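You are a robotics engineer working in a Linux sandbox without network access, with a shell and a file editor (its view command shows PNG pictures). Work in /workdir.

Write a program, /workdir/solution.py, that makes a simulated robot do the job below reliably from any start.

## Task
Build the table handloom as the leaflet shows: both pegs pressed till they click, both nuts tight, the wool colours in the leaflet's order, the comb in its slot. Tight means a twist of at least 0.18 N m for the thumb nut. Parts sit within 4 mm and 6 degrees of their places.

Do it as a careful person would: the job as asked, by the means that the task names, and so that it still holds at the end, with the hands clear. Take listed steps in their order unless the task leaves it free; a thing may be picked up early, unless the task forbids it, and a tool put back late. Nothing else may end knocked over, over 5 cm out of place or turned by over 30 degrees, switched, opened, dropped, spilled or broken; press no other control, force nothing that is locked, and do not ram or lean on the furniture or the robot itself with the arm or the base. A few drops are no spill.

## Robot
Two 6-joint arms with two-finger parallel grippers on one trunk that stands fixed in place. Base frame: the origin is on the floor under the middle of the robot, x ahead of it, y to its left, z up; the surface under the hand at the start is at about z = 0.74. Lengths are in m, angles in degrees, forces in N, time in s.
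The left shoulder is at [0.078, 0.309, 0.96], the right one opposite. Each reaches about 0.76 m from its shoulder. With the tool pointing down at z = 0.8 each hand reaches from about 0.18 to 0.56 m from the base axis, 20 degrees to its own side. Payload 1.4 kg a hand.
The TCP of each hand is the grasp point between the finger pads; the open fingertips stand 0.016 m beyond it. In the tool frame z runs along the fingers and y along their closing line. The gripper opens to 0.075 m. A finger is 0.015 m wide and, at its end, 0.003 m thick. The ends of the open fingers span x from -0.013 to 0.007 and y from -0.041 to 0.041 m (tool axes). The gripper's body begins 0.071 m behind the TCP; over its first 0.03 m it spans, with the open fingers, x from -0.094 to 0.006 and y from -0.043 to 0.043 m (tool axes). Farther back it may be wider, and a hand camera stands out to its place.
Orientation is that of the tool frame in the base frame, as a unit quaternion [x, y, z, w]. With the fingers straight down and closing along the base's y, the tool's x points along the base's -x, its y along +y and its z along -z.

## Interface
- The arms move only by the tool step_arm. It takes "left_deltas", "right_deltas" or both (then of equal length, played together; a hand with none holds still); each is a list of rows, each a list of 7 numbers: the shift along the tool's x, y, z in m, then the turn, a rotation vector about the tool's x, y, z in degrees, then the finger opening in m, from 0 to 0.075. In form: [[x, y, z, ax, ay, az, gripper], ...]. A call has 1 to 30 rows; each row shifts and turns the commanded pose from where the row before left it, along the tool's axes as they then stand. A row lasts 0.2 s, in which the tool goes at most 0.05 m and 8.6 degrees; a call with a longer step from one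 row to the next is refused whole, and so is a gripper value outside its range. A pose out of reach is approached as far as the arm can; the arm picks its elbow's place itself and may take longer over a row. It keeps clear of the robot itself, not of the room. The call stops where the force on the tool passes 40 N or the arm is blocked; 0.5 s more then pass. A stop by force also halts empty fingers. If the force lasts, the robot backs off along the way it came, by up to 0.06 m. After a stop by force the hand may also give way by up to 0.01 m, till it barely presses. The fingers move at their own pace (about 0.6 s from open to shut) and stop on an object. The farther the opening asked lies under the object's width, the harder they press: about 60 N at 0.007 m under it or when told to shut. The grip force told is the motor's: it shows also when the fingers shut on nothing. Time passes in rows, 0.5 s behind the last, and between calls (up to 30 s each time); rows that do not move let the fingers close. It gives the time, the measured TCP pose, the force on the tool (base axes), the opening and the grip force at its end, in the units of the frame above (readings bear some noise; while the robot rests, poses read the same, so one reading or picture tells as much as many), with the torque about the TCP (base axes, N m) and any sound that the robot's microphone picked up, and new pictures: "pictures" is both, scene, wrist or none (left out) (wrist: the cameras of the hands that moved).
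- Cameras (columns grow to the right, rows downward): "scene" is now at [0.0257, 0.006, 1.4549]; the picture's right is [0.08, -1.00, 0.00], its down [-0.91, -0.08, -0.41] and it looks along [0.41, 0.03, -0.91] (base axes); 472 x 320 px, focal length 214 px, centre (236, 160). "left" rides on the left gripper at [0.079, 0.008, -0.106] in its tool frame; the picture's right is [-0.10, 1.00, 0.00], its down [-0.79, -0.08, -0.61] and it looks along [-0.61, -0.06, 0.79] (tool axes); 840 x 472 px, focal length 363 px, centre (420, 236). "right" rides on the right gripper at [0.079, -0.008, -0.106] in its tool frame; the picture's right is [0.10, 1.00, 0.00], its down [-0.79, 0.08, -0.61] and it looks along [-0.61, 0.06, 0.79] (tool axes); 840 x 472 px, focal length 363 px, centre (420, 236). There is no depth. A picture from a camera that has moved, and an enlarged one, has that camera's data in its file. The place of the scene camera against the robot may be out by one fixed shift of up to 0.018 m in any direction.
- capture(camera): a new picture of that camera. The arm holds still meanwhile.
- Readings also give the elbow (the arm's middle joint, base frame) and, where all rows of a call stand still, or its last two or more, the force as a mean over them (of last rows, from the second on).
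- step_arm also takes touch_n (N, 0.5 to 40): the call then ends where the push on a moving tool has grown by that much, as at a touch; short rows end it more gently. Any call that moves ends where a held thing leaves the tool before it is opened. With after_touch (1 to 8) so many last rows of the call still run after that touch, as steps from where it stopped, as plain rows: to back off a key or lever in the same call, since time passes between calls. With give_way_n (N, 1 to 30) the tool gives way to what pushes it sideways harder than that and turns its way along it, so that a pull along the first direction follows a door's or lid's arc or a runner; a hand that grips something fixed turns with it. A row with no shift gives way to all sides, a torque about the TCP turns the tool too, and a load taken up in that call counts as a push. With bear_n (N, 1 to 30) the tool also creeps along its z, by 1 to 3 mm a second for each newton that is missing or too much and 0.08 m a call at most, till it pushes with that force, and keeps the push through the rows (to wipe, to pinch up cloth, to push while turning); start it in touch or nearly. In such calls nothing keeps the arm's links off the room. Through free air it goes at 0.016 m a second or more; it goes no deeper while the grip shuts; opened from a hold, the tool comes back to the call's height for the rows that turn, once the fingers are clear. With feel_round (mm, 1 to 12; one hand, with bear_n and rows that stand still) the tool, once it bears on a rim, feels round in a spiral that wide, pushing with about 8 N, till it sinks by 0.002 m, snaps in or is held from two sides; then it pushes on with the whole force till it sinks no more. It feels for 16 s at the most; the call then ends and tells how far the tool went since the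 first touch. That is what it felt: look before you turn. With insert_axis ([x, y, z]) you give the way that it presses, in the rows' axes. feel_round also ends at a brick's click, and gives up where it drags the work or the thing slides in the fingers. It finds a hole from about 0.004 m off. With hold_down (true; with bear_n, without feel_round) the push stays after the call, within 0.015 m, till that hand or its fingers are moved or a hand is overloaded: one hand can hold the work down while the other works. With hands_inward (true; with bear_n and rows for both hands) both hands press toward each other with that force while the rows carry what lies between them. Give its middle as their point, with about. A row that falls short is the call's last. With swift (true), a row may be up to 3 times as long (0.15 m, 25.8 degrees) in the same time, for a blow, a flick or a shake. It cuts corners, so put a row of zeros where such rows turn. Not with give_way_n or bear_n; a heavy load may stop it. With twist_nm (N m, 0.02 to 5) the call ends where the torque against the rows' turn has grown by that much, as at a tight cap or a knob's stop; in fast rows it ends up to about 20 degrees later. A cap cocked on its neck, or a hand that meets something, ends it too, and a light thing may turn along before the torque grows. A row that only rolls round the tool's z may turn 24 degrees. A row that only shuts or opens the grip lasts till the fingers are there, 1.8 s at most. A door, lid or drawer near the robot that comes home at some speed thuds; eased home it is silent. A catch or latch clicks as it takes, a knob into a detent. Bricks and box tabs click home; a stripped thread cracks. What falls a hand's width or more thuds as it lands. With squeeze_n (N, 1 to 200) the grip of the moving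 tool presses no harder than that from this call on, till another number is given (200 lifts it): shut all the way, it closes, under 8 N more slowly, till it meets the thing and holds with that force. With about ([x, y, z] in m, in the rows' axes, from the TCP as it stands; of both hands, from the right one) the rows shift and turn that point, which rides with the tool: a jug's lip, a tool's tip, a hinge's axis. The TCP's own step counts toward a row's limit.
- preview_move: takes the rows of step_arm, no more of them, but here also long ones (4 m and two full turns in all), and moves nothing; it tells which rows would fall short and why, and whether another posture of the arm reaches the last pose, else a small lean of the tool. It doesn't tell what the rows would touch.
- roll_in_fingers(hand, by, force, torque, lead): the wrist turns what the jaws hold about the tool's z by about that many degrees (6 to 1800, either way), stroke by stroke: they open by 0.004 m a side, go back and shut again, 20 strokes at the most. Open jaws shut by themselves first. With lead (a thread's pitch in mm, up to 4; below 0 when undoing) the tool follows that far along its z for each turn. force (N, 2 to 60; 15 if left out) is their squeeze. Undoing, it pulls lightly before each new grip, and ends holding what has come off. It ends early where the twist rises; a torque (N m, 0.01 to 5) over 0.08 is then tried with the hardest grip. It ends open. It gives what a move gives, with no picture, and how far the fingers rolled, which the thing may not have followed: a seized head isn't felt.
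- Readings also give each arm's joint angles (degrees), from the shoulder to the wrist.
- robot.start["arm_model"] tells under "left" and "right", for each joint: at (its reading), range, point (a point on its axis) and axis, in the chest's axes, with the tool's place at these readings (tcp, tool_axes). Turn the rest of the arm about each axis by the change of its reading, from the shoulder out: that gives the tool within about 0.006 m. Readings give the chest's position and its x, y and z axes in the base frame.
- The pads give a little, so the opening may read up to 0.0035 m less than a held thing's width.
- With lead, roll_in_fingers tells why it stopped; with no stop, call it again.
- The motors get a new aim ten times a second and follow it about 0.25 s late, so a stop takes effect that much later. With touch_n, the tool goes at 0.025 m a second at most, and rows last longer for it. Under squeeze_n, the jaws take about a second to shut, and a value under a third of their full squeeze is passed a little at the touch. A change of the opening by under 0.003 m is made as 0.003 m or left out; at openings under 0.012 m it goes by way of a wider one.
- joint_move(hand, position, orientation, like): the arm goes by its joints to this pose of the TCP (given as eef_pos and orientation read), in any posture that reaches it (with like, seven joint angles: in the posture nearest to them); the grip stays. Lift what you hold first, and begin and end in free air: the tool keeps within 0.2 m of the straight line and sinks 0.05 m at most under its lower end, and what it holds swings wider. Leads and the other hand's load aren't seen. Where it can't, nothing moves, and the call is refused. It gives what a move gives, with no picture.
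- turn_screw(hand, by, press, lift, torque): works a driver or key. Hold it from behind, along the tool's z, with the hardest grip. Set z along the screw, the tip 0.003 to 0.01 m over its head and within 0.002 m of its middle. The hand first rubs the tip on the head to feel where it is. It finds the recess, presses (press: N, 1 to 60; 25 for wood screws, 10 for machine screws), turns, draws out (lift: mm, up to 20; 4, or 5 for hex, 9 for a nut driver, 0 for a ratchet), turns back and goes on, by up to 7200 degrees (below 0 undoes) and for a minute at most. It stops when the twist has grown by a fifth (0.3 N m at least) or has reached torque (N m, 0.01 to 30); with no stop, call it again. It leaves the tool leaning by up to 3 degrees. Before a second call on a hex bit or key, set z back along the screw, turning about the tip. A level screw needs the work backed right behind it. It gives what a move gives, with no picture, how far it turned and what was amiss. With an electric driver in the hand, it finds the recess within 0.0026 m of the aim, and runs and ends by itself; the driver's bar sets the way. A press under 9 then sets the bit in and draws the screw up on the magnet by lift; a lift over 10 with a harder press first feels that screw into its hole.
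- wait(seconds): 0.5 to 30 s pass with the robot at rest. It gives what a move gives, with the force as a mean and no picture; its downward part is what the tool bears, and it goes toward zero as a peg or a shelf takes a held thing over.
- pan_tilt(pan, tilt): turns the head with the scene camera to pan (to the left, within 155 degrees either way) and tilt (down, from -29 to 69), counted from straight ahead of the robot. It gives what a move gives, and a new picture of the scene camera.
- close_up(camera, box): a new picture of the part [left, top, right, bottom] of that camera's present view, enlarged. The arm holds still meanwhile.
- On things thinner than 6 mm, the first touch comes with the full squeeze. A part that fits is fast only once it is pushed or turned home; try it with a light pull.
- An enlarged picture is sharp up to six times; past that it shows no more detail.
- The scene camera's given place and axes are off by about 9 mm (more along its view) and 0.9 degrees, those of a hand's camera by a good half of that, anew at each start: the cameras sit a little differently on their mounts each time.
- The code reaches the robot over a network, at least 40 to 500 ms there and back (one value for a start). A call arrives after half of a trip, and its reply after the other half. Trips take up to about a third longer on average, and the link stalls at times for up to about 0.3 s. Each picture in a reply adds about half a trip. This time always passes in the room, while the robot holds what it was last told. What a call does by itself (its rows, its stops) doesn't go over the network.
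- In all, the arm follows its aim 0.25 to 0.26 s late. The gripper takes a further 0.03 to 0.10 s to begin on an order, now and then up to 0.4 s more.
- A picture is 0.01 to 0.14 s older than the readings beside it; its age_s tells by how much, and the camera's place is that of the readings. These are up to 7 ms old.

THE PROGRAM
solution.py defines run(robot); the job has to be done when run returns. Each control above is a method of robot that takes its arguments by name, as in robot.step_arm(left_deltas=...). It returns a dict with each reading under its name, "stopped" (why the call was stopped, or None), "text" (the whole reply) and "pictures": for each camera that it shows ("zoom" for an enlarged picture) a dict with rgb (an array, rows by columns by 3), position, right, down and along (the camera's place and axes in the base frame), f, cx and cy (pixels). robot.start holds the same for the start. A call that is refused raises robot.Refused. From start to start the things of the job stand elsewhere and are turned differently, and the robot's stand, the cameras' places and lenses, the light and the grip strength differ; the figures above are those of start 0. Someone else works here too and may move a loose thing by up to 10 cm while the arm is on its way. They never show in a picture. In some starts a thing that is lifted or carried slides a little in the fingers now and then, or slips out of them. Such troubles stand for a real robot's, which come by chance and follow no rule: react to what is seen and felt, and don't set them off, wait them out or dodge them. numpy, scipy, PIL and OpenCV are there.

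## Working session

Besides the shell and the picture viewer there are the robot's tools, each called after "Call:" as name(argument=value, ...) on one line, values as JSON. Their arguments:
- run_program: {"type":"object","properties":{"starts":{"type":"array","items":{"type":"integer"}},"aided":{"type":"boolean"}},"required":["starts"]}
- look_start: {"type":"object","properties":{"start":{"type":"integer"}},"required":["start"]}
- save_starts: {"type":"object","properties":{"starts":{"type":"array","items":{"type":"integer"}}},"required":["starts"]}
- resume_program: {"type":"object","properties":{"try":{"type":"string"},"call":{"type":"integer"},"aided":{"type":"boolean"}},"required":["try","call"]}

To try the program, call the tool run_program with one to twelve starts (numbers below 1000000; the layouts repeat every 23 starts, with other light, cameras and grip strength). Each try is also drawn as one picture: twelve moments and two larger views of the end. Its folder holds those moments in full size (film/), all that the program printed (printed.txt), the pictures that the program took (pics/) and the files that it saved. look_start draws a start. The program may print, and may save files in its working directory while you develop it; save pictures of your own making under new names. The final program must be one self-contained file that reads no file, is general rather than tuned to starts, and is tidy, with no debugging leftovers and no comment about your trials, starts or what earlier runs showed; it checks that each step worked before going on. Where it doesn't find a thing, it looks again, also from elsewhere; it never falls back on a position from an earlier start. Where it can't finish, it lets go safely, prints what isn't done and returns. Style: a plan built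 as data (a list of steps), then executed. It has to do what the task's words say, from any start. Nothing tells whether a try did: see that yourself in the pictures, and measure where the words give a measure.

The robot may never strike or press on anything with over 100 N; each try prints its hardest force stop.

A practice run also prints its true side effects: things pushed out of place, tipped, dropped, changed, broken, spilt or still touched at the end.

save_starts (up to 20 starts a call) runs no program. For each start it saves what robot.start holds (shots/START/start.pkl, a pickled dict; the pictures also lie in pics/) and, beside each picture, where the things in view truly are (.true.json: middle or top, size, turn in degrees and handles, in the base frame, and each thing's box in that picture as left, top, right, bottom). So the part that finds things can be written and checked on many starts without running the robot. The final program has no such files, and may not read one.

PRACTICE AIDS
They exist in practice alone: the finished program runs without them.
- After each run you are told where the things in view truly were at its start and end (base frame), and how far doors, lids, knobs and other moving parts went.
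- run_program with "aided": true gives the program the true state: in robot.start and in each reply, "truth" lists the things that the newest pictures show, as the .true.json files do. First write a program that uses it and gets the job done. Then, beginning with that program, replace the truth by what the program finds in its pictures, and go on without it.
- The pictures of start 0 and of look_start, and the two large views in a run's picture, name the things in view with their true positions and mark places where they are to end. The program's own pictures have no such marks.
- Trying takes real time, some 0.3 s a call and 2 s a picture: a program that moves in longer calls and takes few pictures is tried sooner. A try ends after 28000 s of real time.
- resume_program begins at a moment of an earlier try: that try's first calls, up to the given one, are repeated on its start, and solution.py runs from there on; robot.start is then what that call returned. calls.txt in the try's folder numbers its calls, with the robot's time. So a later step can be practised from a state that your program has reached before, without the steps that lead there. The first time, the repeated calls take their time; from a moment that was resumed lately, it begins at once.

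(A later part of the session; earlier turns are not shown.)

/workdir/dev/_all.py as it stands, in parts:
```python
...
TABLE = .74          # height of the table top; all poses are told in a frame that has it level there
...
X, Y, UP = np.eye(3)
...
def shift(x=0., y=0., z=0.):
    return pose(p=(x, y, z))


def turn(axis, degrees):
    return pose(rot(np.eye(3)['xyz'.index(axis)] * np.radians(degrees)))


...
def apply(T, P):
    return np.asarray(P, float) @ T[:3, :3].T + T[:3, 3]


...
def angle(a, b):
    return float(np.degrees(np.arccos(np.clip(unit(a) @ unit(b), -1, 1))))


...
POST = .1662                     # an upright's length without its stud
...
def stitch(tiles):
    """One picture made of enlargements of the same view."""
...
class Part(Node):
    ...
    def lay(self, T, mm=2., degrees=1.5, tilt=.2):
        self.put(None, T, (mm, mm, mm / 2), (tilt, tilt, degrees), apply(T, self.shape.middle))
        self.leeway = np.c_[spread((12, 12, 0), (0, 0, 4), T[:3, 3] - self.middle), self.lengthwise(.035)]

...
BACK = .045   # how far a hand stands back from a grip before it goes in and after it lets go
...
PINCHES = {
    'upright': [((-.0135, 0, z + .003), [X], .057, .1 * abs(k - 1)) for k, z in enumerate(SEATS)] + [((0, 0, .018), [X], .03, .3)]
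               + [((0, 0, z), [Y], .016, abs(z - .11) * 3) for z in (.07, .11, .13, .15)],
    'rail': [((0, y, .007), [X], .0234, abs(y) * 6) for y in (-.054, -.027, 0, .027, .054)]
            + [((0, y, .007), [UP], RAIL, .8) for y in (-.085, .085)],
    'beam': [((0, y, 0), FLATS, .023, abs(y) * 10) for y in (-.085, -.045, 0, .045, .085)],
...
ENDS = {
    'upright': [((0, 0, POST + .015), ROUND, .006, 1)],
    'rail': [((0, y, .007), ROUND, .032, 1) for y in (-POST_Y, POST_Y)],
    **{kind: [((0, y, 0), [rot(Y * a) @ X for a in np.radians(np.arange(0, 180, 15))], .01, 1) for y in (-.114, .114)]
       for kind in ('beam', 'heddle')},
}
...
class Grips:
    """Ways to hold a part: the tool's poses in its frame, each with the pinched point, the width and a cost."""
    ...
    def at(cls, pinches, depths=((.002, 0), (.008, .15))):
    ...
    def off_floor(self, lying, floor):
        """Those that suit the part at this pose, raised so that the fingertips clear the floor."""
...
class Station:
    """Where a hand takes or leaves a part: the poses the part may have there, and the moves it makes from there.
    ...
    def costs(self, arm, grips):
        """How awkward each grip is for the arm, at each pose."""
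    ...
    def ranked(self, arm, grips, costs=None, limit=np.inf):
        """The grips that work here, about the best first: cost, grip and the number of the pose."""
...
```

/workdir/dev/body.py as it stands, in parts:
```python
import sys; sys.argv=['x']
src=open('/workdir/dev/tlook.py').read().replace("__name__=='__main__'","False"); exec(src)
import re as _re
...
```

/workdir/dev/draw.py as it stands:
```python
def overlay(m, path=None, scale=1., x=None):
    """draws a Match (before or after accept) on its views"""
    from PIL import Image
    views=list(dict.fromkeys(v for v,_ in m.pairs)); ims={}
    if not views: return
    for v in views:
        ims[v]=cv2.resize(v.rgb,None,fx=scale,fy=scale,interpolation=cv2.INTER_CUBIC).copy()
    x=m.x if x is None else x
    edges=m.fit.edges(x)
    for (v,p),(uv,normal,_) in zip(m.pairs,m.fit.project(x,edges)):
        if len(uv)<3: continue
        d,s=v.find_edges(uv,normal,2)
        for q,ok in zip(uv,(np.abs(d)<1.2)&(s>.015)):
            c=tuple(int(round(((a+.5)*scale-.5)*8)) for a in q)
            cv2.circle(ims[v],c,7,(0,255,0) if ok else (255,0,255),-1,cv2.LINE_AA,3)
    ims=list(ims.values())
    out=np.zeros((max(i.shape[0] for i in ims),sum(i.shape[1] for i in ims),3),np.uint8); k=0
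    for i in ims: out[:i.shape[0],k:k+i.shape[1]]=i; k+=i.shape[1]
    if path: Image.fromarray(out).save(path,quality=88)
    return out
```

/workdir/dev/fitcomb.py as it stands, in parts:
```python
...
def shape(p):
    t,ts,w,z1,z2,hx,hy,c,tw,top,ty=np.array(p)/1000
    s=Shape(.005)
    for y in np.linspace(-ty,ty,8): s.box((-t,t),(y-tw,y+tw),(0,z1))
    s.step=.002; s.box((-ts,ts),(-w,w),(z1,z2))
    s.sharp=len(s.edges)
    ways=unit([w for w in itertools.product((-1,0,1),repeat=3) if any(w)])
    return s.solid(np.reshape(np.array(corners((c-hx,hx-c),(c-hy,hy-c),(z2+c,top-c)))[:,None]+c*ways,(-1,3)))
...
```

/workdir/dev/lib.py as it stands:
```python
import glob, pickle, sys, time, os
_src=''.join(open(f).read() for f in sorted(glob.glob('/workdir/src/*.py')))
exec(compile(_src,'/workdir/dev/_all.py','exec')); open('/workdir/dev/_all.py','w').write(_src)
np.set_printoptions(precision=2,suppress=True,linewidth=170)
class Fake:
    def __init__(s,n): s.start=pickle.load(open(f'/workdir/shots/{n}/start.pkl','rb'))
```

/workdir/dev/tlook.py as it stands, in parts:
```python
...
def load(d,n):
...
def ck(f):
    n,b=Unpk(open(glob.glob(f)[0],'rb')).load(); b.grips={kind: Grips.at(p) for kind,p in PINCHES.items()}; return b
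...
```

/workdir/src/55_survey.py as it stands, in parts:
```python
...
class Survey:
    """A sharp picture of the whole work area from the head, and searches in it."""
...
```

```bash
cd /workdir && cat src/40_arm.py && cat dev/tlook.py && cat dev/drop.py && cat dev/full.py
```

```text
# ---------------------------------------------------------------- arms

def spin(axis, a):
    """Rotation matrices about one axis for an array of angles."""
    K, a = skew(np.eye(3)[axis]), np.asarray(a)[..., None, None]
    return np.eye(3) + np.sin(a) * K + (1 - np.cos(a)) * (K @ K)


def run_rows(robot, **arguments):
    """A call of step_arm in which a row that falls short counts as a stop."""
    reply = robot.step_arm(**arguments)
    short = re.search('out of reach.*', reply['text'])
    return dict(reply, stopped=reply['stopped'] or short and short[0])


class Kinematics:
    """An arm's angles: swing, shoulder, elbow, wrist pitch, wrist yaw and roll."""

    AHEAD = np.array([[0, 0, 1], [0, 1, 0], [-1, 0, 0.]])   # the tool's axes with the hand level and pointing ahead

    def __init__(self, model, chest):
        point, axis = np.array(model['point']) + chest, np.array(model['axis'])
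        tcp, tool = np.array(model['tcp']) + chest, np.array(model['tool_axes'])
        self.root = np.r_[point[0, :2], point[1, 2]]
        self.lead = norm(point[1] - self.root)
        self.upper, self.fore = norm(point[3] - point[1]), norm(point[4] - point[3])
        self.crook = np.radians(model['at'][3] - angle(point[3] - point[1], point[4] - point[3]))
        self.neck = norm(np.cross(point[5] - point[4], axis[5]))
        self.wrist = np.array([(point[6] - tcp) @ tool[0], 0, (point[5] - tcp) @ tool[2]])
        self.limits = np.radians(np.array(model['range'])[[0, 1, 3, 4, 5, 6]])
        self.limits[0] = np.sort(self.limits[0] * axis[0, 2])
        self.limits[4] -= np.pi / 2

    def angles(self, T):
        """The angles for a stack of poses; not a number where a pose is out of reach."""
        T = np.asarray(T)
        W = T[..., :3, :3] @ self.wrist + T[..., :3, 3] - self.root
        swing = np.arctan2(W[..., 1], W[..., 0])
        R = spin(2, -swing) @ T[..., :3, :3] @ self.AHEAD.T
        dip, yaw = np.arctan2(-R[..., 2, 0], R[..., 0, 0]), np.arcsin(np.clip(R[..., 1, 0], -1, 1))
        roll = np.arctan2(-R[..., 1, 2], R[..., 1, 1])
        out = np.hypot(W[..., 0], W[..., 1]) - self.lead - self.neck * np.cos(dip)
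        high = W[..., 2] + self.neck * np.sin(dip)
        c = (out ** 2 + high ** 2 - self.upper ** 2 - self.fore ** 2) / (2 * self.upper * self.fore)
        bend = np.arccos(np.where(np.abs(c) < 1, c, np.nan))
        shoulder = np.arctan2(out, high) - np.arctan2(self.fore * np.sin(bend), self.upper + self.fore * c)
        elbow = bend + self.crook
        return np.stack([swing, shoulder, elbow, dip + np.pi / 2 - shoulder - elbow, yaw, roll], -1)

    def chain(self, q):
        """The tool's pose, and a point on and the direction of each joint's axis."""
        S = rot(UP * q[0])
        ahead, side = S[:, 0], S[:, 1]
        lean = lambda a: ahead * np.sin(a) + UP * np.cos(a)
        dip = q[1] + q[2] + q[3] - np.pi / 2
        shoulder = self.root + self.lead * ahead
        elbow = shoulder + self.upper * lean(q[1])
        neck = elbow + self.fore * lean(q[1] + q[2] - self.crook)
        wrist = neck + self.neck * lean(dip + np.pi / 2)
        R = S @ rot((0, dip, 0)) @ rot((0, 0, q[4])) @ rot((q[5], 0, 0)) @ self.AHEAD
        points = np.array([self.root, shoulder, elbow, neck, wrist, wrist])
        return pose(R, wrist - R @ self.wrist), points, np.array([UP, side, side, side, lean(dip), R[:, 2]])

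    def strain(self, T):
        """How awkward poses are: nought well inside the joints' ranges, endless outside them."""
        q = self.angles(T)
        room = np.degrees(np.minimum(q - self.limits[:, 0], self.limits[:, 1] - q))
        room[..., 2] = np.minimum(room[..., 2], np.degrees(q[..., 2] - self.crook) - 20)
        cost = (np.clip(1 - room / (30, 25, 35, 16, 35, 25), 0, None) ** 2).sum(-1)
        return np.where((room > 4).all(-1), cost, np.inf)


class Arm(Node):
    """One arm: its moves, and a running estimate of how far its hand truly is from its readings."""

    # spreads of the joints' offsets, of a shift and turn of the whole arm, and of the part that changes as it moves
    SPREAD = np.r_[np.radians([1, 1.2, 1.5, 2.5, 2.5, 2.5]), [.016] * 3, np.radians([1] * 3), [.0035] * 3, np.radians([.7] * 3)]
    STIFFNESS = np.array([70, 60, 60, 10, 10, 10])   # of the joints, in N m for each radian
    LIMB = Shape().box((-.04, .04), (-.04, .04), (-.13, .13), False)
    JOINT = Shape().box((-.04, .04), (-.04, .04), (-.04, .04), False)
    WRIST = Shape().box((-.04, .04), (-.04, .04), (-.04, .04), False).box((-.055, .02), (-.035, .035), (.04, .115), False)

    def __init__(self, robot, side):
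        self.robot, self.side, self.sign = robot, side, 1 if side == 'left' else -1
        self.kin = Kinematics(robot.start['arm_model'][side], np.array(robot.start['chest position']))
        self.bias, self.cov = np.zeros(18), np.diag(self.SPREAD ** 2)
        self.read, self.shapes = None, {}
        self.held, self.grasped = None, 0.   # the part in the fingers, and their opening when they had shut on it
        self.exit = []                       # the poses to back out through, should the work in hand fail
        self.note(robot.start)
        self.opening, self.aim = min(self.width, .075), self.read
        self.lens = Lens(robot, side, robot.start['pictures'][side], self)
        self.home = hand_pose(0, 0, (.19, self.sign * .53, .97))

    # What the arm knows of itself

    def note(self, reply):
        if self.side + '_eef_pos' not in reply:
            return
        read = pose(Rotation.from_quat(reply[self.side + '_orientation']).as_matrix(), reply[self.side + '_eef_pos'])
        if self.read is not None:
            keep = self.kept(read)
            fade = np.r_[np.ones(12), np.full(6, keep)]
            self.bias = self.bias * fade
            self.cov = self.cov * np.outer(fade, fade) + np.diag((1 - fade ** 2) * self.SPREAD ** 2)
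        self.read, self.width = read, reply[self.side + '_gripper_width']
        self.force, self.torque = (np.array(reply[self.side + key]) for key in ('_ft_force', '_torque'))

    def kept(self, read):
        e = gap(self.read, read)
        return np.exp(-norm(e[:3]) / .15 - norm(e[3:]) / 1.)

    def basis(self, read):
        """How the hand's error at these readings follows from the bias."""
        q = self.kin.angles(read)
        _, points, axes = self.kin.chain(np.nan_to_num(q, nan=.5))
        joints = np.vstack([np.cross(axes, read[:3, 3] - points).T, axes.T])
        whole = np.eye(6)
        whole[:3, 3:] = -skew(read[:3, 3] - (.45, 0, .85))
        return np.hstack([joints, whole, np.eye(6)])

    @property
    def rel(self):
        """Where the hand is believed to be."""
        return nudge(self.read, self.basis(self.read) @ self.bias)

    @property
    def holding(self):
        return self.width > min(self.grasped - .004, .012)

    def reading_for(self, T):
        read = T
        for _ in range(2):
            read = nudge(T, -self.basis(read) @ (self.bias * np.r_[np.ones(12), np.full(6, self.kept(read))]))
        return read

    def doubt(self):
        """A square root of the covariance of the hand's pose."""
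        B = self.basis(self.read)
        return np.linalg.cholesky(B @ self.cov @ B.T + np.diag([.0012 ** 2] * 3 + [.003 ** 2] * 3))

    def learn(self, root, x, cov):
        """Takes in that the hand was seen off by root @ x, with that covariance of x."""
        B = self.basis(self.read)
        self.cov[12:, 12:] += np.diag([.0012 ** 2] * 3 + [.003 ** 2] * 3)
        prior = root @ root.T
        gain = self.cov @ B.T @ np.linalg.inv(prior)
        self.bias = self.bias + gain @ root @ x
        self.cov = self.cov - gain @ (prior - root @ cov @ root.T) @ gain.T

    def strain(self, T):
        """How awkward true poses of the hand are."""
        error = self.basis(self.read) @ (self.bias * np.r_[np.ones(12), np.zeros(6)])
        read = np.array(T)
        read[..., :3, :3] = rot(-error[3:]) @ read[..., :3, :3]
        read[..., :3, 3] -= error[:3]
        return self.kin.strain(read)

    def gripper(self, width=None, camera=True):
        key = round(self.width if width is None else width, 3), camera
        if key not in self.shapes:
            self.shapes[key] = gripper_shape(*key)
        return self.shapes[key]

    def limbs(self, T):
        """Boxes round the upper arm, the forearm and the wrist."""
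        q = self.kin.angles(T)
        if np.isnan(q).any():
            return []
        _, p, axes = self.kin.chain(q)
        out = []
        for a, b in ((p[1], p[2]), (p[2], p[3])):
            z = unit(b - a)
            out.append((self.LIMB, pose(np.c_[np.cross(axes[1], z), axes[1], z], (a + b) / 2)))
        R = np.c_[np.cross(axes[3], axes[4]), axes[3], axes[4]]
        return out + [(self.JOINT, pose(R, p[3])), (self.WRIST, pose(R, p[4]))]

    # Moves

    def row(self, A, B):
        D = inv(A) @ B
        return [float(v) for v in (*D[:3, 3], *np.degrees(rotvec(D[:3, :3])), self.opening)]

    def barred(self, poses):
        """The readings that the robot would fall short of on its way through these true poses."""
        reads = [self.reading_for(T) for T in poses[::len(poses) // -30][::-1]]
        reply = self.robot.preview_move(**{self.side + '_deltas': list(map(self.row, [self.aim] + reads, reads))})
        short = re.search(r'fall short: row (\d+)', reply['text'])
        return [reads[int(short[1]) - 1]] if short else []

    def rows(self, reads, step=.035, degrees=7.):
        """The rows that take the command through these readings."""
        out = []
        for target in reads:
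            for T in between(self.aim, target, step, degrees):
                out.append(self.row(self.aim, T))
                self.aim = T
        return out

    def still(self, count=1):
        return [[0.] * 6 + [float(self.opening)]] * count

    def send(self, rows, free=False, **options):
        for i in range(0, len(rows), 30):
            reply = run_rows(self.robot, **{self.side + '_deltas': rows[i:i + 30]}, **options)
            if reply['stopped']:
                break
        self.after(reply, free)
        return reply

    def after(self, reply, free=False):
        """Takes in a reply. The aim is where the hand would rest if nothing touched it."""
        self.note(reply)
        e = gap(self.aim, self.read)
        self.aim = self.read if reply['stopped'] else nudge(self.aim, e * (.6 if norm(e[:3]) < .004 else .9) * free)

    def follow(self, poses, step=.035, degrees=7., free=True, **options):
        """Moves the hand through these true poses."""
        return self.send(self.rows([self.reading_for(T) for T in poses], step, degrees), free, **options)

    def settle(self, T, within=.001, tries=4, point=SAME):
        """Brings the hand to T, making up for what it trails behind its command. What counts is a point that it carries."""
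        for _ in range(tries):
            reply = self.follow([T], .012, 3.)
            e = gap(self.T @ point, T @ point)
            if reply['stopped'] or norm(e[:2]) < within and abs(e[2]) < 2.5 * within:
                break
        return reply

    def pressing(self, T, point, force):
        """The command with which the hand, held at T by what it touches, presses at that point with that force and no twist."""
        read = self.reading_for(T)
        q = self.kin.angles(read)
        rest, points, axes = self.kin.chain(q)
        pushed = self.kin.chain(q + np.cross(axes, point - T[:3, 3] + read[:3, 3] - points) @ force / self.STIFFNESS)[0]
        return read if np.isnan(q).any() else nudge(read, gap(rest, pushed))

    def press(self, T, point, forces, step=.008):
        """Presses with a force, or with several in turn."""
        return self.send(self.rows([self.pressing(T, point, force) for force in np.reshape(forces, (-1, 3))], step, 2.) + self.still(2))

    def grip(self, opening, **options):
        self.opening = opening
        return self.send(self.still(3), **options)


"""replays saved looks: tlook.py run_dir [numbers]"""
exec(open('/workdir/dev/lib.py').read()); CHECKPOINT=''
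exec(open('/workdir/dev/draw.py').read()); exec(open('/workdir/dev/hooks.py').read())
def load(d,n):
    n,b=Unpk(open(glob.glob(f'{d}/ck_{n:03d}_look.pkl')[0],'rb')).load()
    lenses={l.name:l for l in [a.lens for a in b.arms]+[b.head]}
    views=[]
    for e in pickle.load(open(f'{d}/v{n:03d}.pkl','rb')):
        v=View.__new__(View); v.rgb=e['rgb'] if 'rgb' in e else cv2.imdecode(e['png'],1); v.f,v.c,v.lens=e['f'],e['c'],lenses[e['lens']]; v.size=np.array(v.rgb.shape[1::-1]); v.cache={}; views.append(v)
    for p in b.known:
        if not hasattr(p,'leeway'): p.lay(p.T)
    return b,views
if __name__=='__main__':
  d=sys.argv[1]
  for n in list(map(int,sys.argv[2:])) or sorted(int(f[-7:-4]) for f in glob.glob(d+'/v???.pkl')):
    b,views=load(d,n); t=time.time(); before={p:p.rel for p in b.known}
    m=b.match(views); overlay(m,f'v/o{n:03d}.jpg')
    print(n,'%.1fs'%(time.time()-t),' '.join('%s:%s=%d/%.2f'%(v.lens.name[0],p.name.split()[0],*q) for (v,p),q in zip(m.pairs,m.quality) if q[0]>=15),'|',[(p.name,gap(T,p.rel)*MM) for p,T in before.items() if T is not p.rel])
def ck(f):
    n,b=Unpk(open(glob.glob(f)[0],'rb')).load(); b.grips={kind: Grips.at(p) for kind,p in PINCHES.items()}; return b
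def why(b,arm,T,lim=.025):
    ob=b.obstacles(arm); names=[p.name for p in b.known if not p.carrier]+['trunk','leaflet']+['other%d'%i for i in range(9)]
    for j,(shape,U) in enumerate(b.bodies(arm,T)):
        print('   body',j,'height %.3f'%(apply(U,shape.skin)[:,2].min()-TABLE),[(names[i],float(round(clearance(shape,U,*e),3))) for i,e in enumerate(ob.entries) if clearance(shape,U,*e)<lim])

# ---- dev: lets parts fall on the way
DROP_P=.3; DROP_SEED=0; DROP_KINDS=None
_DR={}
_travel=Bench.travel
def travel(self,arm,goal):
    if 'rng' not in _DR: _DR['rng']=np.random.default_rng([DROP_SEED,int(abs(self.robot.start['left_eef_pos'][1])*1e5),int(self.robot.start['pictures']['scene']['rgb'].sum())%9973])
    rng,part=_DR['rng'],arm.held
    if part and part not in _DR and (DROP_KINDS is None or part.kind in DROP_KINDS):
        _DR[part]=1
        if rng.uniform()<DROP_P:
            path=self.route(arm,goal)
            if path:
                arm.follow(path[:rng.integers(len(path))+1]); where=apply(inv(self.base.T),part.middle)
                arm.grip(min(arm.width+.014,.075)); r=arm.grip(0.)
                log('DROPPED',part.name,'at (loom frame)',where*1000,'width %.1f'%(arm.width*1e3)); TROUBLES.append('D:'+part.name.split()[-1])
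                self.check(arm,r)
    return _travel(self,arm,goal)
Bench.travel=travel

# ---- dev wrapper: the whole plan with log and checkpoints
_offset=Fitter.offset
def offset(self,part,goal):
    e=_offset(self,part,goal); log('   offset',part.name,e*MM); return e
Fitter.offset=offset
_recover=Builder.recover
def recover(self,trouble):
    log('!!! TROUBLE',repr(trouble),' <- '.join('%s:%d'%(f.name,f.lineno) for f in traceback.extract_tb(trouble.__traceback__)[::-1][:5])); TROUBLES.append('%d %s'%(ROBOT.n,str(trouble).replace('the ','').replace(' is not where it was','?')[:48]))
    try: _recover(self,trouble)
    except Exception as e:
        log('!!! in recovery',repr(e),' <- '.join('%s:%d'%(f.name,f.lineno) for f in traceback.extract_tb(e.__traceback__)[::-1][:5])); raise
    log('recovered; unknown:',[p.name for p in self.parts if p not in self.known])
Builder.recover=recover
_pinch=Hands.pinch
def pinch(self,arm,part,grip,force=60):
    try: _pinch(self,arm,part,grip,force)
    finally: log('   pinch',arm.side,part.name,'tilt %d'%angle(arm.T[:3,2],-UP),'width %.1f of %.1f'%(arm.width*1e3,grip.widths[0]*1e3))
Hands.pinch=pinch
_confirm=Fitter.confirm
def confirm(self):
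    part,name,goal=self.job; ok=_confirm(self)
    log('   confirm',name,ok,gap(goal(),part.T)*MM if part.rel is not None else None); return ok
Fitter.confirm=confirm
_wring=Builder.wring
def wring(self,arm,hand):
    send=arm.send; tw=[arm.torque[2]]
    def s2(*a,**k):
        r=send(*a,**k); tw.append(arm.torque[2]); return r
    arm.send=s2
    try: ok=_wring(self,arm,hand)
    finally: del arm.send
    log('   wring',ok,' '.join('%.2f'%t for t in tw)); return ok
Builder.wring=wring
_route=Bench.route
def route(self,arm,goal):
    t=time.process_time(); p=_route(self,arm,goal); t=time.process_time()-t
    if t>3 or p is None or len(p)>70: log('   route',arm.side,'%.0fs'%t,p and len(p))
    return p
Bench.route=route
_examine=Bench.examine
def examine(self,part,poses):
    log('   examine',part.name,[(tuple(int(v) for v in T[:3,3]*1000),tuple(int(round(v)) for v in T[2,:3])) for T in poses])
    _examine(self,part,poses)
    log('   examined',part.name,None if part.rel is None else (part.middle*1000,part.T[2,:3]*10))
Bench.examine=examine
_set_down=Hands.set_down
def set_down(self,part,station):
    ok=_set_down(self,part,station); log('   set_down',part.name,ok,part.middle*1000); return ok
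Hands.set_down=set_down
_barred=Arm.barred
def barred(self,poses):
    r=_barred(self,poses)
    if r: log('   BARRED',self.side,len(poses),ROBOT.last['text'][:170])
    return r
Arm.barred=barred
TROUBLES=[]
LAST=99
def leaflet(b):
    from PIL import Image
    Image.fromarray(b.survey.view.rgb).save('survey.jpg',quality=85)
    u,v=b.head.frame.pixel(apply(inv(b.head.T),(.74,b.base.middle[1]-.13,.8)))
    Image.fromarray(stitch([b.head.picture([float(a) for a in (u+k*84-85,v-30,u+k*84,v+27.6)]) for k in (0,1)])['rgb']).save('leaflet.png')
def run(robot):
    b=restore(robot)
    if b is None: b=Builder(ROBOT,KIT); b.nth=0
    else:
        b.survey=Survey(b.head)
    try:
        while b.nth<min(len(PLAN),LAST):
            step=PLAN[b.nth]; log('##### STEP',b.nth,step)
            try: b.carry_out(*step)
            except (Trouble,robot.Refused) as e:
                log('GAVE UP',traceback.format_exc()); b.stand_down(); print('Stopped at',b.nth,step,e); break
            if b.nth==0: log('edge',b.edge); log('unknown:',[p.name for p in b.parts if p not in b.known])
            b.nth+=1; checkpoint(b,'s%02d'%b.nth)
    except Exception:
        log(traceback.format_exc()); print(traceback.format_exc()[-300:])
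    print('calls',ROBOT.n,'real %.0f'%(time.time()-T00),'troubles',TROUBLES)
```

```bash
cd /workdir && cat src/20_shapes.py src/55_survey.py
```

```text
# ---------------------------------------------------------------- shapes

def corners(x, y, z):
    return list(itertools.product(x, y, z))


class Shape:
    """A rigid thing as edge samples (to find it in pictures) and convex solids (for what it hides or hits)."""

    def __init__(self, step=.003):
        self.step, self.cones, self.solids = step, [], []
        self.edges, self.skin = np.zeros((0, 12)), np.zeros((0, 3))
        self.sharp = np.inf   # the edges from this one on are rounded, and show only as outlines

    def line(self, a, b, n1, n2):
        """An edge from a to b between faces with these normals."""
        a, b = np.array(a, float), np.array(b, float)
        steps = norm(b - a) / self.step
        n = int(np.clip(steps, 1, 10 + steps / 3))
        P = a + (b - a) * ((np.arange(n) + .5) / n)[:, None]
        self.edges = np.vstack([self.edges, np.c_[P, np.tile(np.r_[unit(b - a), n1, n2], (n, 1))]])
        return self

    def solid(self, points, edges=True):
        points = np.array(points, float)
        hull = ConvexHull(points)
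        planes, skin = hull.equations, [self.skin, points[hull.vertices]]
        self.solids.append(np.unique(planes.round(6), axis=0))
        for i, triangle in enumerate(hull.simplices):
            for k, j in enumerate(hull.neighbors[i]):
                if j > i and planes[i, :3] @ planes[j, :3] < .99:
                    a, b = points[np.delete(triangle, k)]
                    skin.append(np.linspace(a, b, int(norm(b - a) / .012) + 2)[1:-1])
                    if edges:
                        self.line(a, b, planes[i, :3], planes[j, :3])
        self.skin = np.vstack(skin)
        self.middle = (self.skin.min(0) + self.skin.max(0)) / 2
        self.radius = np.linalg.norm(self.skin - self.middle, axis=1).max()
        counts = [len(s) for s in self.solids]
        self.planes, self.first = np.vstack(self.solids), np.cumsum([0] + counts[:-1])
        return self

    def box(self, x, y, z, edges=True):
        return self.solid(corners(x, y, z), edges)

    def ring(self, T, r, z, side, face):
        n = int(np.clip(9 * r / self.step, 12, 40))
        a = (np.arange(n) + .5) * 2 * np.pi / n
        out, R = np.c_[np.cos(a), np.sin(a), 0 * a], T[:3, :3].T
        normals = [(out * m[0] + UP * m[1]) @ R for m in (side, face)]
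        self.edges = np.vstack([self.edges, np.c_[apply(T, out * r + UP * z), np.cross(UP, out) @ R, *normals]])
        return self

    def lathe(self, profile, T=np.eye(4), bore=0.):
        """A turned body; the profile lists (radius, height) from the foot up."""
        profile = np.array(profile, float)
        normals = [(0, -1)] + [(b, -a) for a, b in unit(np.diff(profile, axis=0))] + [(0, 1)]
        for i, (r, z) in enumerate(profile):
            if np.dot(normals[i], normals[i + 1]) < .6:
                self.ring(T, r, z, normals[i], normals[i + 1])
            if i and z > profile[i - 1, 1] + 1e-5:
                self.cones.append((T, *profile[i - 1], r, z))
                around = np.arange(10) * np.pi / 5
                rims = [(q * np.cos(b), q * np.sin(b), h) for q, h in profile[i - 1:i + 1] for b in around]
                self.solid(apply(T, rims), False)
        if bore:
            self.ring(T, bore, profile[-1, 1], (0, 1), (0, 1))
        return self

    def pocket(self, x, y, z):
        c = [(x[0], y[0], z), (x[1], y[0], z), (x[1], y[1], z), (x[0], y[1], z)]
        for i in range(4):
            self.line(c[i - 1], c[i], UP, UP)
        return self

    def distance(self, P):
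        """How far the points are outside the shape, at least."""
        heights = P @ self.planes[:, :3].T + self.planes[:, 3]
        return np.maximum.reduceat(heights, self.first, axis=1).min(1)

    def hides(self, P, eye, margin):
        """Which of the points the shape, grown by the margin, hides from the eye."""
        hidden = np.zeros(len(P), bool)
        near = np.linalg.norm(np.cross(unit(eye - P), self.middle - P), axis=1) < self.radius + 2 * abs(margin)
        if near.any():
            P = P[near]
            rate = (eye - P) @ self.planes[:, :3].T
            t = (margin - P @ self.planes[:, :3].T - self.planes[:, 3]) / np.where(rate == 0, 1e-12, rate)
            enter = np.maximum.reduceat(np.where(rate < 0, t, 0), self.first, axis=1)
            leave = np.minimum.reduceat(np.where(rate >= 0, t, 1), self.first, axis=1)
            hidden[near] = (np.maximum(enter, 0) < np.minimum(leave, 1)).any(1)
        return hidden

    def outline(self, eye):
        """Points, directions and weights of the edges that an eye at this place sees."""
        E = self.edges
        sight = unit(eye - E[:, :3])
        a, b = (sight * E[:, 6:9]).sum(1), (sight * E[:, 9:12]).sum(1)
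        keep = np.where(np.arange(len(E)) < self.sharp, np.maximum(a, b) > .1, a * b < 0)
        P, D, W = [E[keep, :3]], [E[keep, 3:6]], [np.where(np.minimum(a, b) < 0, 1, .7)[keep]]
        for T, r0, z0, r1, z1 in self.cones:
            e = apply(inv(T), eye)
            c = (r0 + (r1 - r0) / (z1 - z0) * (e[2] - z0)) / max(np.hypot(e[0], e[1]), 1e-9)
            if abs(c) < .98:
                n = int(np.clip((z1 - z0) / self.step * 1.3, 1, 12))
                for side in np.arctan2(e[1], e[0]) + np.arccos(c) * np.array([-1, 1]):
                    p0, p1 = apply(T, [(r * np.cos(side), r * np.sin(side), z) for r, z in ((r0, z0), (r1, z1))])
                    P.append(p0 + (p1 - p0) * ((np.arange(n) + .5) / n)[:, None])
                    D.append(np.tile(unit(p1 - p0), (n, 1)))
                    W.append(np.ones(n))
        P, D, W = np.vstack(P), np.vstack(D), np.concatenate(W)
        seen = ~self.hides(P, eye, -.0003) if self.solids else np.ones(len(P), bool)
        return P[seen], D[seen], W[seen]


def clearance(a, A, b, B):
    """About how far shape a at pose A is from shape b at pose B (below zero: they overlap)."""
    T = inv(B) @ A
    apart = norm(apply(T, a.middle) - b.middle) - a.radius - b.radius
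    if apart > .03:
        return apart
    least = .03
    for one, other, U in ((a, b, T), (b, a, inv(T))):
        P = apply(U, one.skin)
        P = P[np.linalg.norm(P - other.middle, axis=1) < other.radius + .03]
        if len(P):
            least = min(least, other.distance(P).min())
    return least


# The loom's frame: origin under the middle of the base, x to the back, y to the left, z up.
DECK = .036                      # top of the base
FOOT = .007                      # floor of the mortises
POST = .1662                     # an upright's length without its stud
STUD = .0258                     # the length of the stud on top of it
POST_X, POST_Y = .035, .11       # the mortises' middles
PEG_X, PEG_Y = -.060, .085       # the pins for the pegs
THREAD, PITCH = .006, .001       # how far over the rail a nut meets the thread, and its way for each turn
TIGHT = .18                      # the twist of a tight nut, in N m
SLOT_X, SLOT = -.062, .029       # the comb's slot and its depth
SPINE = .004                     # how far the comb's spine, which is stouter than its teeth, goes into the slot
SEATS = .0497 + .044 * np.arange(3)   # floors of an upright's hooks, over its foot
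SEAT_X = -.027                   # middle of a hook, from the middle of the upright
RAIL = .014                      # the rail's thickness
PIN_Y = .027 * (2.5 - np.arange(6))   # the bobbins' pins, from left to right


def base_shape():
    s = Shape(.004).box((-.078, .078), (-.132, .132), (0, DECK))
    s.step = .002
    for k in (-1, 1):
        s.pocket(POST_X + np.array([-.0155, .0155]), k * POST_Y + np.array([-.0084, .0084]), DECK)
        s.lathe([(.0039, DECK), (.0039, .052), (.0031, .054)], shift(PEG_X, k * PEG_Y))
    return s.pocket(SLOT_X + np.array([-.0056, .0056]), (-.0232, .0232), DECK)


def upright_shape():
    y = (-.008, .008)
    s = Shape().solid(corners((-.015, .015), y, (.005, POST)) + corners((-.0135, .0135), (-.0065, .0065), (0,)))
    for z in SEATS:
        s.box((-.042, -.015), y, (z - .0073, z)).box((-.021, -.015), y, (z, z + .009))
        s.solid(corners((-.042, -.033), y, (z, z + .010)) + corners((-.042, -.0365), y, (z + .0135,)))
    return s.lathe([(.003, POST), (.003, POST + STUD)])


def rail_shape():
    s = Shape().box((-.0117, .0117), (-.099, .099), (0, RAIL))
    for k in (-1, 1):
        s.lathe([(.016, 0), (.016, RAIL)], shift(y=k * POST_Y), .0033)
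    for y in PIN_Y:
        s.lathe([(.0029, RAIL), (.0029, .0385), (.002, .04)], shift(y=y))
    return s


def rod_shape(r):
    a, reach = (np.arange(8) + .5) * np.pi / 4, r / np.cos(np.pi / 8)
    s = Shape().solid([(reach * np.cos(b), y, reach * np.sin(b)) for b in a for y in (-.1, .1)])
    for k in (-1, 1):
        s.lathe([(.005, .1), (.005, .1248)], turn('x', 90 * k))
    return s


def peg_shape():
    s = Shape(.002).lathe([(.011, 0), (.011, .02), (.0077, .026), (.0077, .038), (.011, .042), (.011, .046), (.006, .049)])
    return s.ring(SAME, .011, .02, (1, 0), (.88, .48)).ring(SAME, .0077, .026, (1, 0), (1, 0))


def comb_shape(teeth):
    s = Shape(.005 if len(teeth) > 1 else .002)
    for y in teeth:
        s.box((-.004, .004), y, (0, .0264))
    s.step = .002
    s.box((-.0047, .0047), (-.0216, .0216), (.0264, .0358))
    s.sharp, rounding = len(s.edges), .0036 * unit([way for way in corners(*[(-1, 0, 1)] * 3) if any(way)])
    return s.solid([p + way for p in corners((-.0054, .0054), (-.0053, .0053), (.0394, .0814)) for way in rounding])


SHAPES = {
    'base': base_shape(),
    'upright': upright_shape(),
    'rail': rail_shape(),
    'beam': rod_shape(.0115),
    'heddle': rod_shape(.008),
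    'comb': comb_shape([(y - .0015, y + .0015) for y in np.linspace(-.0205, .0205, 8)]),
    'nut': Shape(.002).lathe([(.008, 0), (.008, .0058), (.0146, .0058), (.0146, .018)], bore=.00325),
    'peg': peg_shape(),
    'bobbin': Shape(.002).lathe([(.0114, 0), (.0114, .0032), (.0109, .0032), (.0109, .0328), (.0114, .0328), (.0114, .036)],
                                bore=.0034),
}
SMALL = ('nut', 'peg', 'bobbin')
# How far fitted parts may still wobble, in mm and degrees.
SETTLED = {'upright': (.5, .6), 'rail': (.7, .4), 'beam': (.7, (.2, 3, .2)), 'heddle': (.7, (.2, 3, .2)), 'bobbin': (.4, 0)}
FROM_AFAR = dict(SHAPES, comb=comb_shape([(-.022, .022)]))


def finger_outline(width):
    """The edges of the fingers as the hand's own camera sees them, in the tool's frame."""
    s = Shape(.002)
    eye = unit((.079, 0, -.106))
    for k in (-1, 1):
        V = np.array([(7.6, 1.9, 13), (7.7, 6.6, -13.9), (8.5, 24.6, -59), (5.5, 0, 15.4), (-7.8, -.2, 13.1), (-43.7, 1.1, -32.3)])
        V = (V / 1000 + (0, width / 2, 0)) * (1, k, 1)
        for a, b in ((0, 1), (1, 2), (3, 4), (4, 5), (0, 3)):
            s.line(V[a], V[b], eye, -eye)
    return s


def gripper_shape(width, camera):
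    """The fingers and the gripper's body in the tool's frame; with the camera, also all that lies behind them."""
    s = Shape()
    sections = [((-.008, .007), .0025, .0155), ((-.030, .008), .007, -.014), ((-.070, .0085), .025, -.059), ((-.094, .0085), .029, -.071)]
    for k in (-1, 1):
        rims = [corners(x, (k * width / 2, k * (width / 2 + thick)), (z,)) for x, thick, z in sections]
        for a, b in zip(rims, rims[1:]):
            s.solid(a + b, False)
    s.box((-.094, .0085), (-.045, .045), (-.101, -.061), False)
    if camera:
        s.box((-.082, -.006), (-.038, .038), (-.21, -.101), False)
        s.box((-.01, .08), (-.012, .012), (-.135, -.108), False).box((.064, .108), (-.024, .024), (-.138, -.092), False)
    return s


# ---------------------------------------------------------------- finding parts

# For each kind: a point inside it that shows its colour, and the ways it may lie, the usual one first
# (its turn, and after how many degrees of yaw it looks the same again).
RESTS = {
    'base': ((0, 0, DECK), [(SAME, 360)]),
    'upright': ((0, 0, .085), [(turn('x', 90), 360), (turn('x', -90), 360), (turn('y', 90), 360), (turn('y', -90), 360)]),
    'rail': ((0, 0, .007), [(SAME, 180), (turn('y', 90), 360), (turn('y', 118), 360)]),
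    'beam': ((0, 0, 0), [(SAME, 180)]),
    'heddle': ((0, 0, 0), [(SAME, 180)]),
    'comb': ((0, 0, .06), [(turn('y', 90), 360)]),
    'nut': ((0, 0, .009), [(SAME, 0), (turn('x', 180), 0), (turn('x', 90), 360)]),
    'peg': ((0, 0, .015), [(SAME, 0), (turn('x', 90), 360)]),
    'bobbin': ((0, 0, .012), [(SAME, 0), (turn('x', 90), 180)]),
}
# How long parts may lie with one end up on something.
LEANS = {
    'upright': [(turn('x', side + a), 360) for side in (90, -90) for a in (-26, -14, 14, 26)],
    'comb': [(turn('y', 90 + a), 360) for a in (-40, -22, 22, 40)],
    **{kind: [(turn('x', a), 360) for a in (11, 22, 35)] for kind in ('rail', 'beam', 'heddle')},
}
# Redness, blueness and brightness against the table cloth's (logarithms), in the light and in the shade.
WOOD, WALNUT = [(.32, -.19, .1), (.40, -.34, -.65)], [(.2, .11, .15), (.40, -.06, -.6)]
TINTS = {
    'base': WALNUT, 'rail': WALNUT, 'comb': WALNUT, 'upright': WOOD, 'beam': WOOD, 'peg': WOOD,
    'heddle': [(.7, .08, -.6), (1.1, .05, -1.3)], 'nut': [(.35, -.62, -.1), (.5, -.95, -.6)],
    'red': [(.8, .05, -.8), (1.3, .04, -1.9)], 'blue': [(-.03, .55, -.7), (-.05, .85, -1.7)],
    'cream': [(.19, -.05, .3), (.23, -.1, -.5)], 'green': [(-.3, -.25, -.3), (-.47, -.4, -1.2)],
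    'yellow': [(.33, -.65, .1), (.4, -.92, -.7)], 'black': [(.12, .08, -1.), (.3, .08, -2.5)],
}
PAINTED = {'comb': (.04, .085), 'bobbin': (0, .018)}   # the heights between which a part shows its colour


def off_colour(tint, name):
    """How far tints lie from the range that this part shows."""
    weight = np.float32([1, 1, .12])
    a, b = np.float32(TINTS[name]) * weight
    along = np.clip((tint * weight - a) @ (b - a) / ((b - a) @ (b - a)), 0, 1)
    return np.linalg.norm(tint * weight - a - along[..., None] * (b - a), axis=-1) / (1 + norm(a[:2]) + 4 * max(0, -b[2] - .15))


class Survey:
    """A sharp picture of the whole work area from the head, and searches in it."""

    AREA = (.24, .78), (-.66, .72)

    def __init__(self, lens, picture=None):
        self.view = View(picture or stitch([lens.picture(box) for box in self.tiles(lens)]))
        self.view.lens = lens
        image = cv2.GaussianBlur(self.view.rgb.astype(np.float32), (0, 0), 1.2) + 2
        green = (image[..., 1] > image[..., 0] * 1.05) & (image[..., 1] > image[..., 2])
        image = np.log(image / np.median(image[green], 0).astype(np.float32))
        self.tints = np.dstack([image[..., 0] - image[..., 1], image[..., 2] - image[..., 1], image[..., 1]])

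    def tiles(self, lens):
        frame = lens.frame
        uv = frame.pixel(apply(inv(lens.T), corners(*self.AREA, (TABLE,))))
        low, high = np.maximum(uv.min(0), 0), np.minimum(uv.max(0), frame.size)
        size = frame.size * frame.f / 720
        xs, ys = (np.linspace(a, b - s, int(np.ceil((b - a) / (s - 2)))) for a, b, s in zip(low, high, size))
        return [[float(v) for v in (x, y, x + size[0], y + size[1])] for y in ys for x in xs]

    def pixel(self, P):
        return self.view.pixel(apply(inv(self.view.lens.T), P))

    def cloth(self, P):
        """At which of the points the bare table cloth shows."""
        uv = self.pixel(P)
        red, blue, light = np.moveaxis(View.sample(self.tints, uv), -1, 0)
        return (np.abs(red) < .13) & (np.abs(blue) < .13) & (light > -1.3) & self.view.inside(uv)

    def grid(self, step, z):
        x, y = (np.arange(a, b, step) for a, b in self.AREA)
        return np.stack(np.broadcast_arrays(x[:, None], y[None], z), -1)

    def spots(self, part, paint, step, height, others, deck):
        """Places on the table and trays, or on a deck, where the part's colour shows at that height."""
        layer = self.grid(step, TABLE + (DECK if deck else 0))
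        if not deck and part.kind != 'base':
            layer[cv2.blur(self.cloth(layer).astype(np.float32), (int(.06 / step),) * 2) < .4] += UP * TRAY
        uv = self.pixel(layer + UP * height)
        fits = (View.sample(paint, uv)[..., 0] > .3) & self.view.inside(uv)
        found = layer[cv2.dilate(fits.astype(np.uint8), np.ones((3, 3))) > 0]
        if deck:
            found = found[(np.abs(apply(inv(deck.T), found)[:, :2]) < (.08, .135)).all(1)]
        for other in others:
            back = inv(other.T)
            found = found[~other.shape.hides(apply(back, found + UP * (height + .001)), (back @ self.view.lens.T)[:3, 3], 0)]
        return found

    def candidates(self, part, paint, rest, period, spots, count):
        """Poses at which the shape's edges and colour suit the picture best."""
        view, back, shape = self.view, inv(self.view.lens.T), FROM_AFAR[part.kind]
        low, high = PAINTED.get(part.kind, (-1, 1))
        flesh = np.random.default_rng(0).uniform(shape.skin.min(0), shape.skin.max(0), (600, 3))
        flesh = flesh[(shape.distance(flesh) < -.002) & (flesh[:, 2] > low) & (flesh[:, 2] < high)][:30]
        yaws = np.arange(0, period, min(12, np.degrees(.008 / shape.radius))) if period else [0]
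        cells, found = np.floor(spots[:, :2] / .15) @ (1, 100), []
        for cell in np.unique(cells):
            here = spots[cells == cell]
            C = apply(back, here).astype(np.float32)[:, None]
            for yaw in yaws:
                R = turn('z', yaw) @ rest
                seen = pose(back[:3, :3]) @ R
                colour = View.sample(paint, view.pixel(C + apply(seen, flesh).astype(np.float32))).mean((1, 2))
                good = np.flatnonzero(colour > .25)
                if len(good):
                    P, D, W = shape.outline(apply(inv(shift(*here.mean(0)) @ R), view.lens.T[:3, 3]))
                    chosen = np.linspace(0, len(P) - 1, min(len(P), 90)).astype(int)
                    P, D, W = apply(seen, P[chosen]), D[chosen] @ seen[:3, :3].T, W[chosen]
                    normal = image_normals(C.mean(0) + P, D)
                    score = view.edge_scores(view.pixel(C[good] + P), normal, 1.8) @ W / W.sum() + .5 * colour[good]
                    found += [(score[i], here[good[i]], R) for i in np.argsort(-score)[:6]]
        kept = []
        for score, spot, R in sorted(found, key=lambda f: -f[0]):
            if len(kept) < count and all(norm(spot - s) > .009 or norm(R - Q) > .5 for _, s, Q in kept):
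                kept.append((score, spot, R))
        return [(score, shift(*spot) @ R) for score, spot, R in kept]

    def guesses(self, part, others, screens, leaning=False):
        """For each way in which the part may lie among the others, or lean on them, a list of merits, poses and matches."""
        core, rests = RESTS[part.kind]
        paint = np.exp(-(off_colour(self.tints, part.colour) / .055) ** 2).astype(np.float32)
        decks = [None] + [other for other in others if other.kind == 'base' and not leaning]
        for nth, (deck, (R, period)) in enumerate(itertools.product(decks, LEANS.get(part.kind, []) if leaning else rests)):
            x, y, z = apply(R, core)
            floor, found = apply(R, part.shape.skin)[:, 2].min(), []
            spots = self.spots(part, paint, .003 if period else .002, z - floor, others, deck)
            for score, T in self.candidates(part, paint, shift(-x, -y, -floor) @ R, period, spots, 6):
                trial = Part(part.kind, shape=FROM_AFAR[part.kind])
                trial.put(None, T, (20, 20, 1.5 + 4 * leaning), (.4 + 5 * leaning, .4 + 5 * leaning, 4), apply(T, core))
                match = Match([(self.view, trial)], screens, (12, 9, 6, 4, 2, 2) if part.kind == 'base' else (6, 4, 3, 2))
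                count, share = match.share(trial)
                T = match.poses(match.x)[trial]
                room = min([.03] + [clearance(part.shape, T, other.shape, other.T) for other in others])
                if count > 25 and (abs(room) < .015 if leaning else room > -.004):
                    found.append((share + .5 * (score - .8) - .1 * (nth > 0 or leaning), T, match))
            yield sorted(found, key=lambda f: -f[0])

    def find(self, part, others, screens=None):
        """Looks for the part as it usually lies, and tells whether it was found."""
        for merit, T, match in next(self.guesses(part, others, screens))[:1]:
            if merit > .6:
                match.accept()
                part.lay(T)
                return True
        return False

    def near_edge(self, y):
        """How far ahead the table begins, about that far to the left."""
        grid = self.grid(.005, TABLE)
        grid = grid[:, np.abs(grid[0, :, 1] - y) < .15]
        return grid[np.argmax(self.cloth(grid).mean(1) > .4), 0, 0]
```

```bash
cd /workdir && cat > /tmp/t2.py <<'EOF'
import sys; sys.argv=['x']
exec(open('/workdir/dev/tlook.py').read().replace("__name__=='__main__'","False"))
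np.set_printoptions(precision=3,suppress=True)
b=ck('runs/037_start24/ck_114_look.pkl'); d=pickle.load(open('runs/009_start1/survey.pkl','rb')); b.survey=Survey(b.head,stitch(d['tiles']))
part=[p for p in b.parts if p.kind=='upright' and p not in b.known][0]
print('base',b.base.middle, [(p.name,p.middle) for p in b.known])
for yaw in (0,180):
  for x in (.594,):
    part.lay(shift(x,.176,TABLE+.008)@turn('z',yaw)@turn('x',90)@shift(*-part.shape.middle))
    T=part.T
    print('yaw',yaw,'stud',apply(T,(0,0,POST+.015)),'foot',apply(T,(0,0,.018)))
    src=Station(b,part,[T],[shift(z=BACK)],.009)
    grips=Grips.at(PINCHES['upright']+ENDS['upright']).off_floor(T,apply(T,part.shape.skin)[:,2].min())
    for arm in b.arms:
        c=src.costs(arm,grips)[:,0]
        print(arm.side,len(grips),np.isfinite(c).sum())
        for cost,cr,g,k in itertools.islice(src.ranked(arm,grips),4): print('   ',round(cost,2),round(cr,2),g.points,angle((T@g.G[0])[:3,2],-UP).round())
EOF
python /tmp/t2.py; grep -E 'STEP|confirm|wring|!!!|examine|DROPPED|BARRED' runs/037_start24/log.txt | cut -c1-220 | head -30
```

```text
base [0.374 0.059 0.767] [('base', array([0.374, 0.059, 0.767])), ('heddle', array([ 0.456, -0.173,  0.754])), ('red bobbin', array([ 0.56 , -0.276,  0.764])), ('blue bobbin', array([ 0.4  , -0.273,  0.764])), ('green bobbin', array([ 0.559, -0.336,  0.764])), ('yellow bobbin', array([ 0.398, -0.334,  0.764])), ('black bobbin', array([ 0.483, -0.275,  0.764])), ('cream bobbin', array([ 0.48 , -0.336,  0.764])), ('beam', array([ 0.431, -0.143,  0.758])), ('beam', array([ 0.455, -0.22 ,  0.758])), ('rail', array([0.505, 0.327, 0.767])), ('upright', array([0.542, 0.513, 0.754])), ('comb', array([0.376, 0.42 , 0.754])), ('nut', array([0.412, 0.523, 0.755])), ('nut', array([0.362, 0.523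, 0.755])), ('peg', array([ 0.318, -0.332,  0.77 ])), ('peg', array([ 0.319, -0.271,  0.77 ]))]
yaw 0 stud [0.607 0.091 0.748] foot [0.607 0.254 0.748]
left 1034 0
right 1034 0
yaw 180 stud [0.58  0.261 0.748] foot [0.58  0.098 0.748]
left 1034 2
[0] ##### STEP 0 ('take_stock',)
[11] ##### STEP 1 ('know_hands',)
[26] ##### STEP 2 ('draw_base',)
[63] ##### STEP 3 ('stand_upright', 1)
[82] DROPPED upright at (loom frame) [215.7 109.5 154.6] width 0.0
[82] !!! TROUBLE Missing('the upright is not where it was') check:1464 <- travel:2486 <- hand_over:1720 <- fetch:1831 <- placing:1939
[100]    examine beam [((431, -142, 757), (0, 0, 1)), ((449, -142, 757), (0, 0, 1)), ((462, -143, 757), (0, 0, 1))]
[105]    examined beam (array([ 431.2, -142.6,  757.9]), array([ 0.,  0., 10.]))
[109]    examine upright [((607, 274, 753), (0, 1, 0)), ((605, 267, 754), (0, 1, 0)), ((597, 274, 753), (0, 1, 0)), ((606, 273, 753), (0, -1, 0)), ((604, 106, 753), (0, -1, 0))]
[114]    examined upright (array([593.9, 175.7, 749.3]), array([ 0., 10., -0.]))
[117] !!! TROUBLE Trouble('no hand can bring the upright to its place') fetch:1836 <- placing:1939 <- __enter__:141 <- stand_upright:2073 <- carry_out:2254
[129] !!! TROUBLE Trouble('no hand can bring the upright to its place') fetch:1836 <- placing:1939 <- __enter__:141 <- stand_upright:2073 <- carry_out:2254
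[139] !!! TROUBLE Trouble('no hand can bring the upright to its place') fetch:1836 <- placing:1939 <- __enter__:141 <- stand_upright:2073 <- carry_out:2254
[149] !!! TROUBLE Trouble('no hand can bring the upright to its place') fetch:1836 <- placing:1939 <- __enter__:141 <- stand_upright:2073 <- carry_out:2254
[159] !!! TROUBLE Trouble('no hand can bring the upright to its place') fetch:1836 <- placing:1939 <- __enter__:141 <- stand_upright:2073 <- carry_out:2254
[169] !!! TROUBLE Trouble('no hand can bring the upright to its place') fetch:1836 <- placing:1939 <- __enter__:141 <- stand_upright:2073 <- carry_out:2254Traceback (most recent call last):
  File "/tmp/t2.py", line 17, in <module>
    for cost,cr,g,k in itertools.islice(src.ranked(arm,grips),4): print('   ',round(cost,2),round(cr,2),g.points,angle((T@g.G[0])[:3,2],-UP).round())
                                                                                                                 ^^^^^^^^^^^^^^^^^^^^^^^^^^^^^^^^^
AttributeError: 'float' object has no attribute 'round'
```

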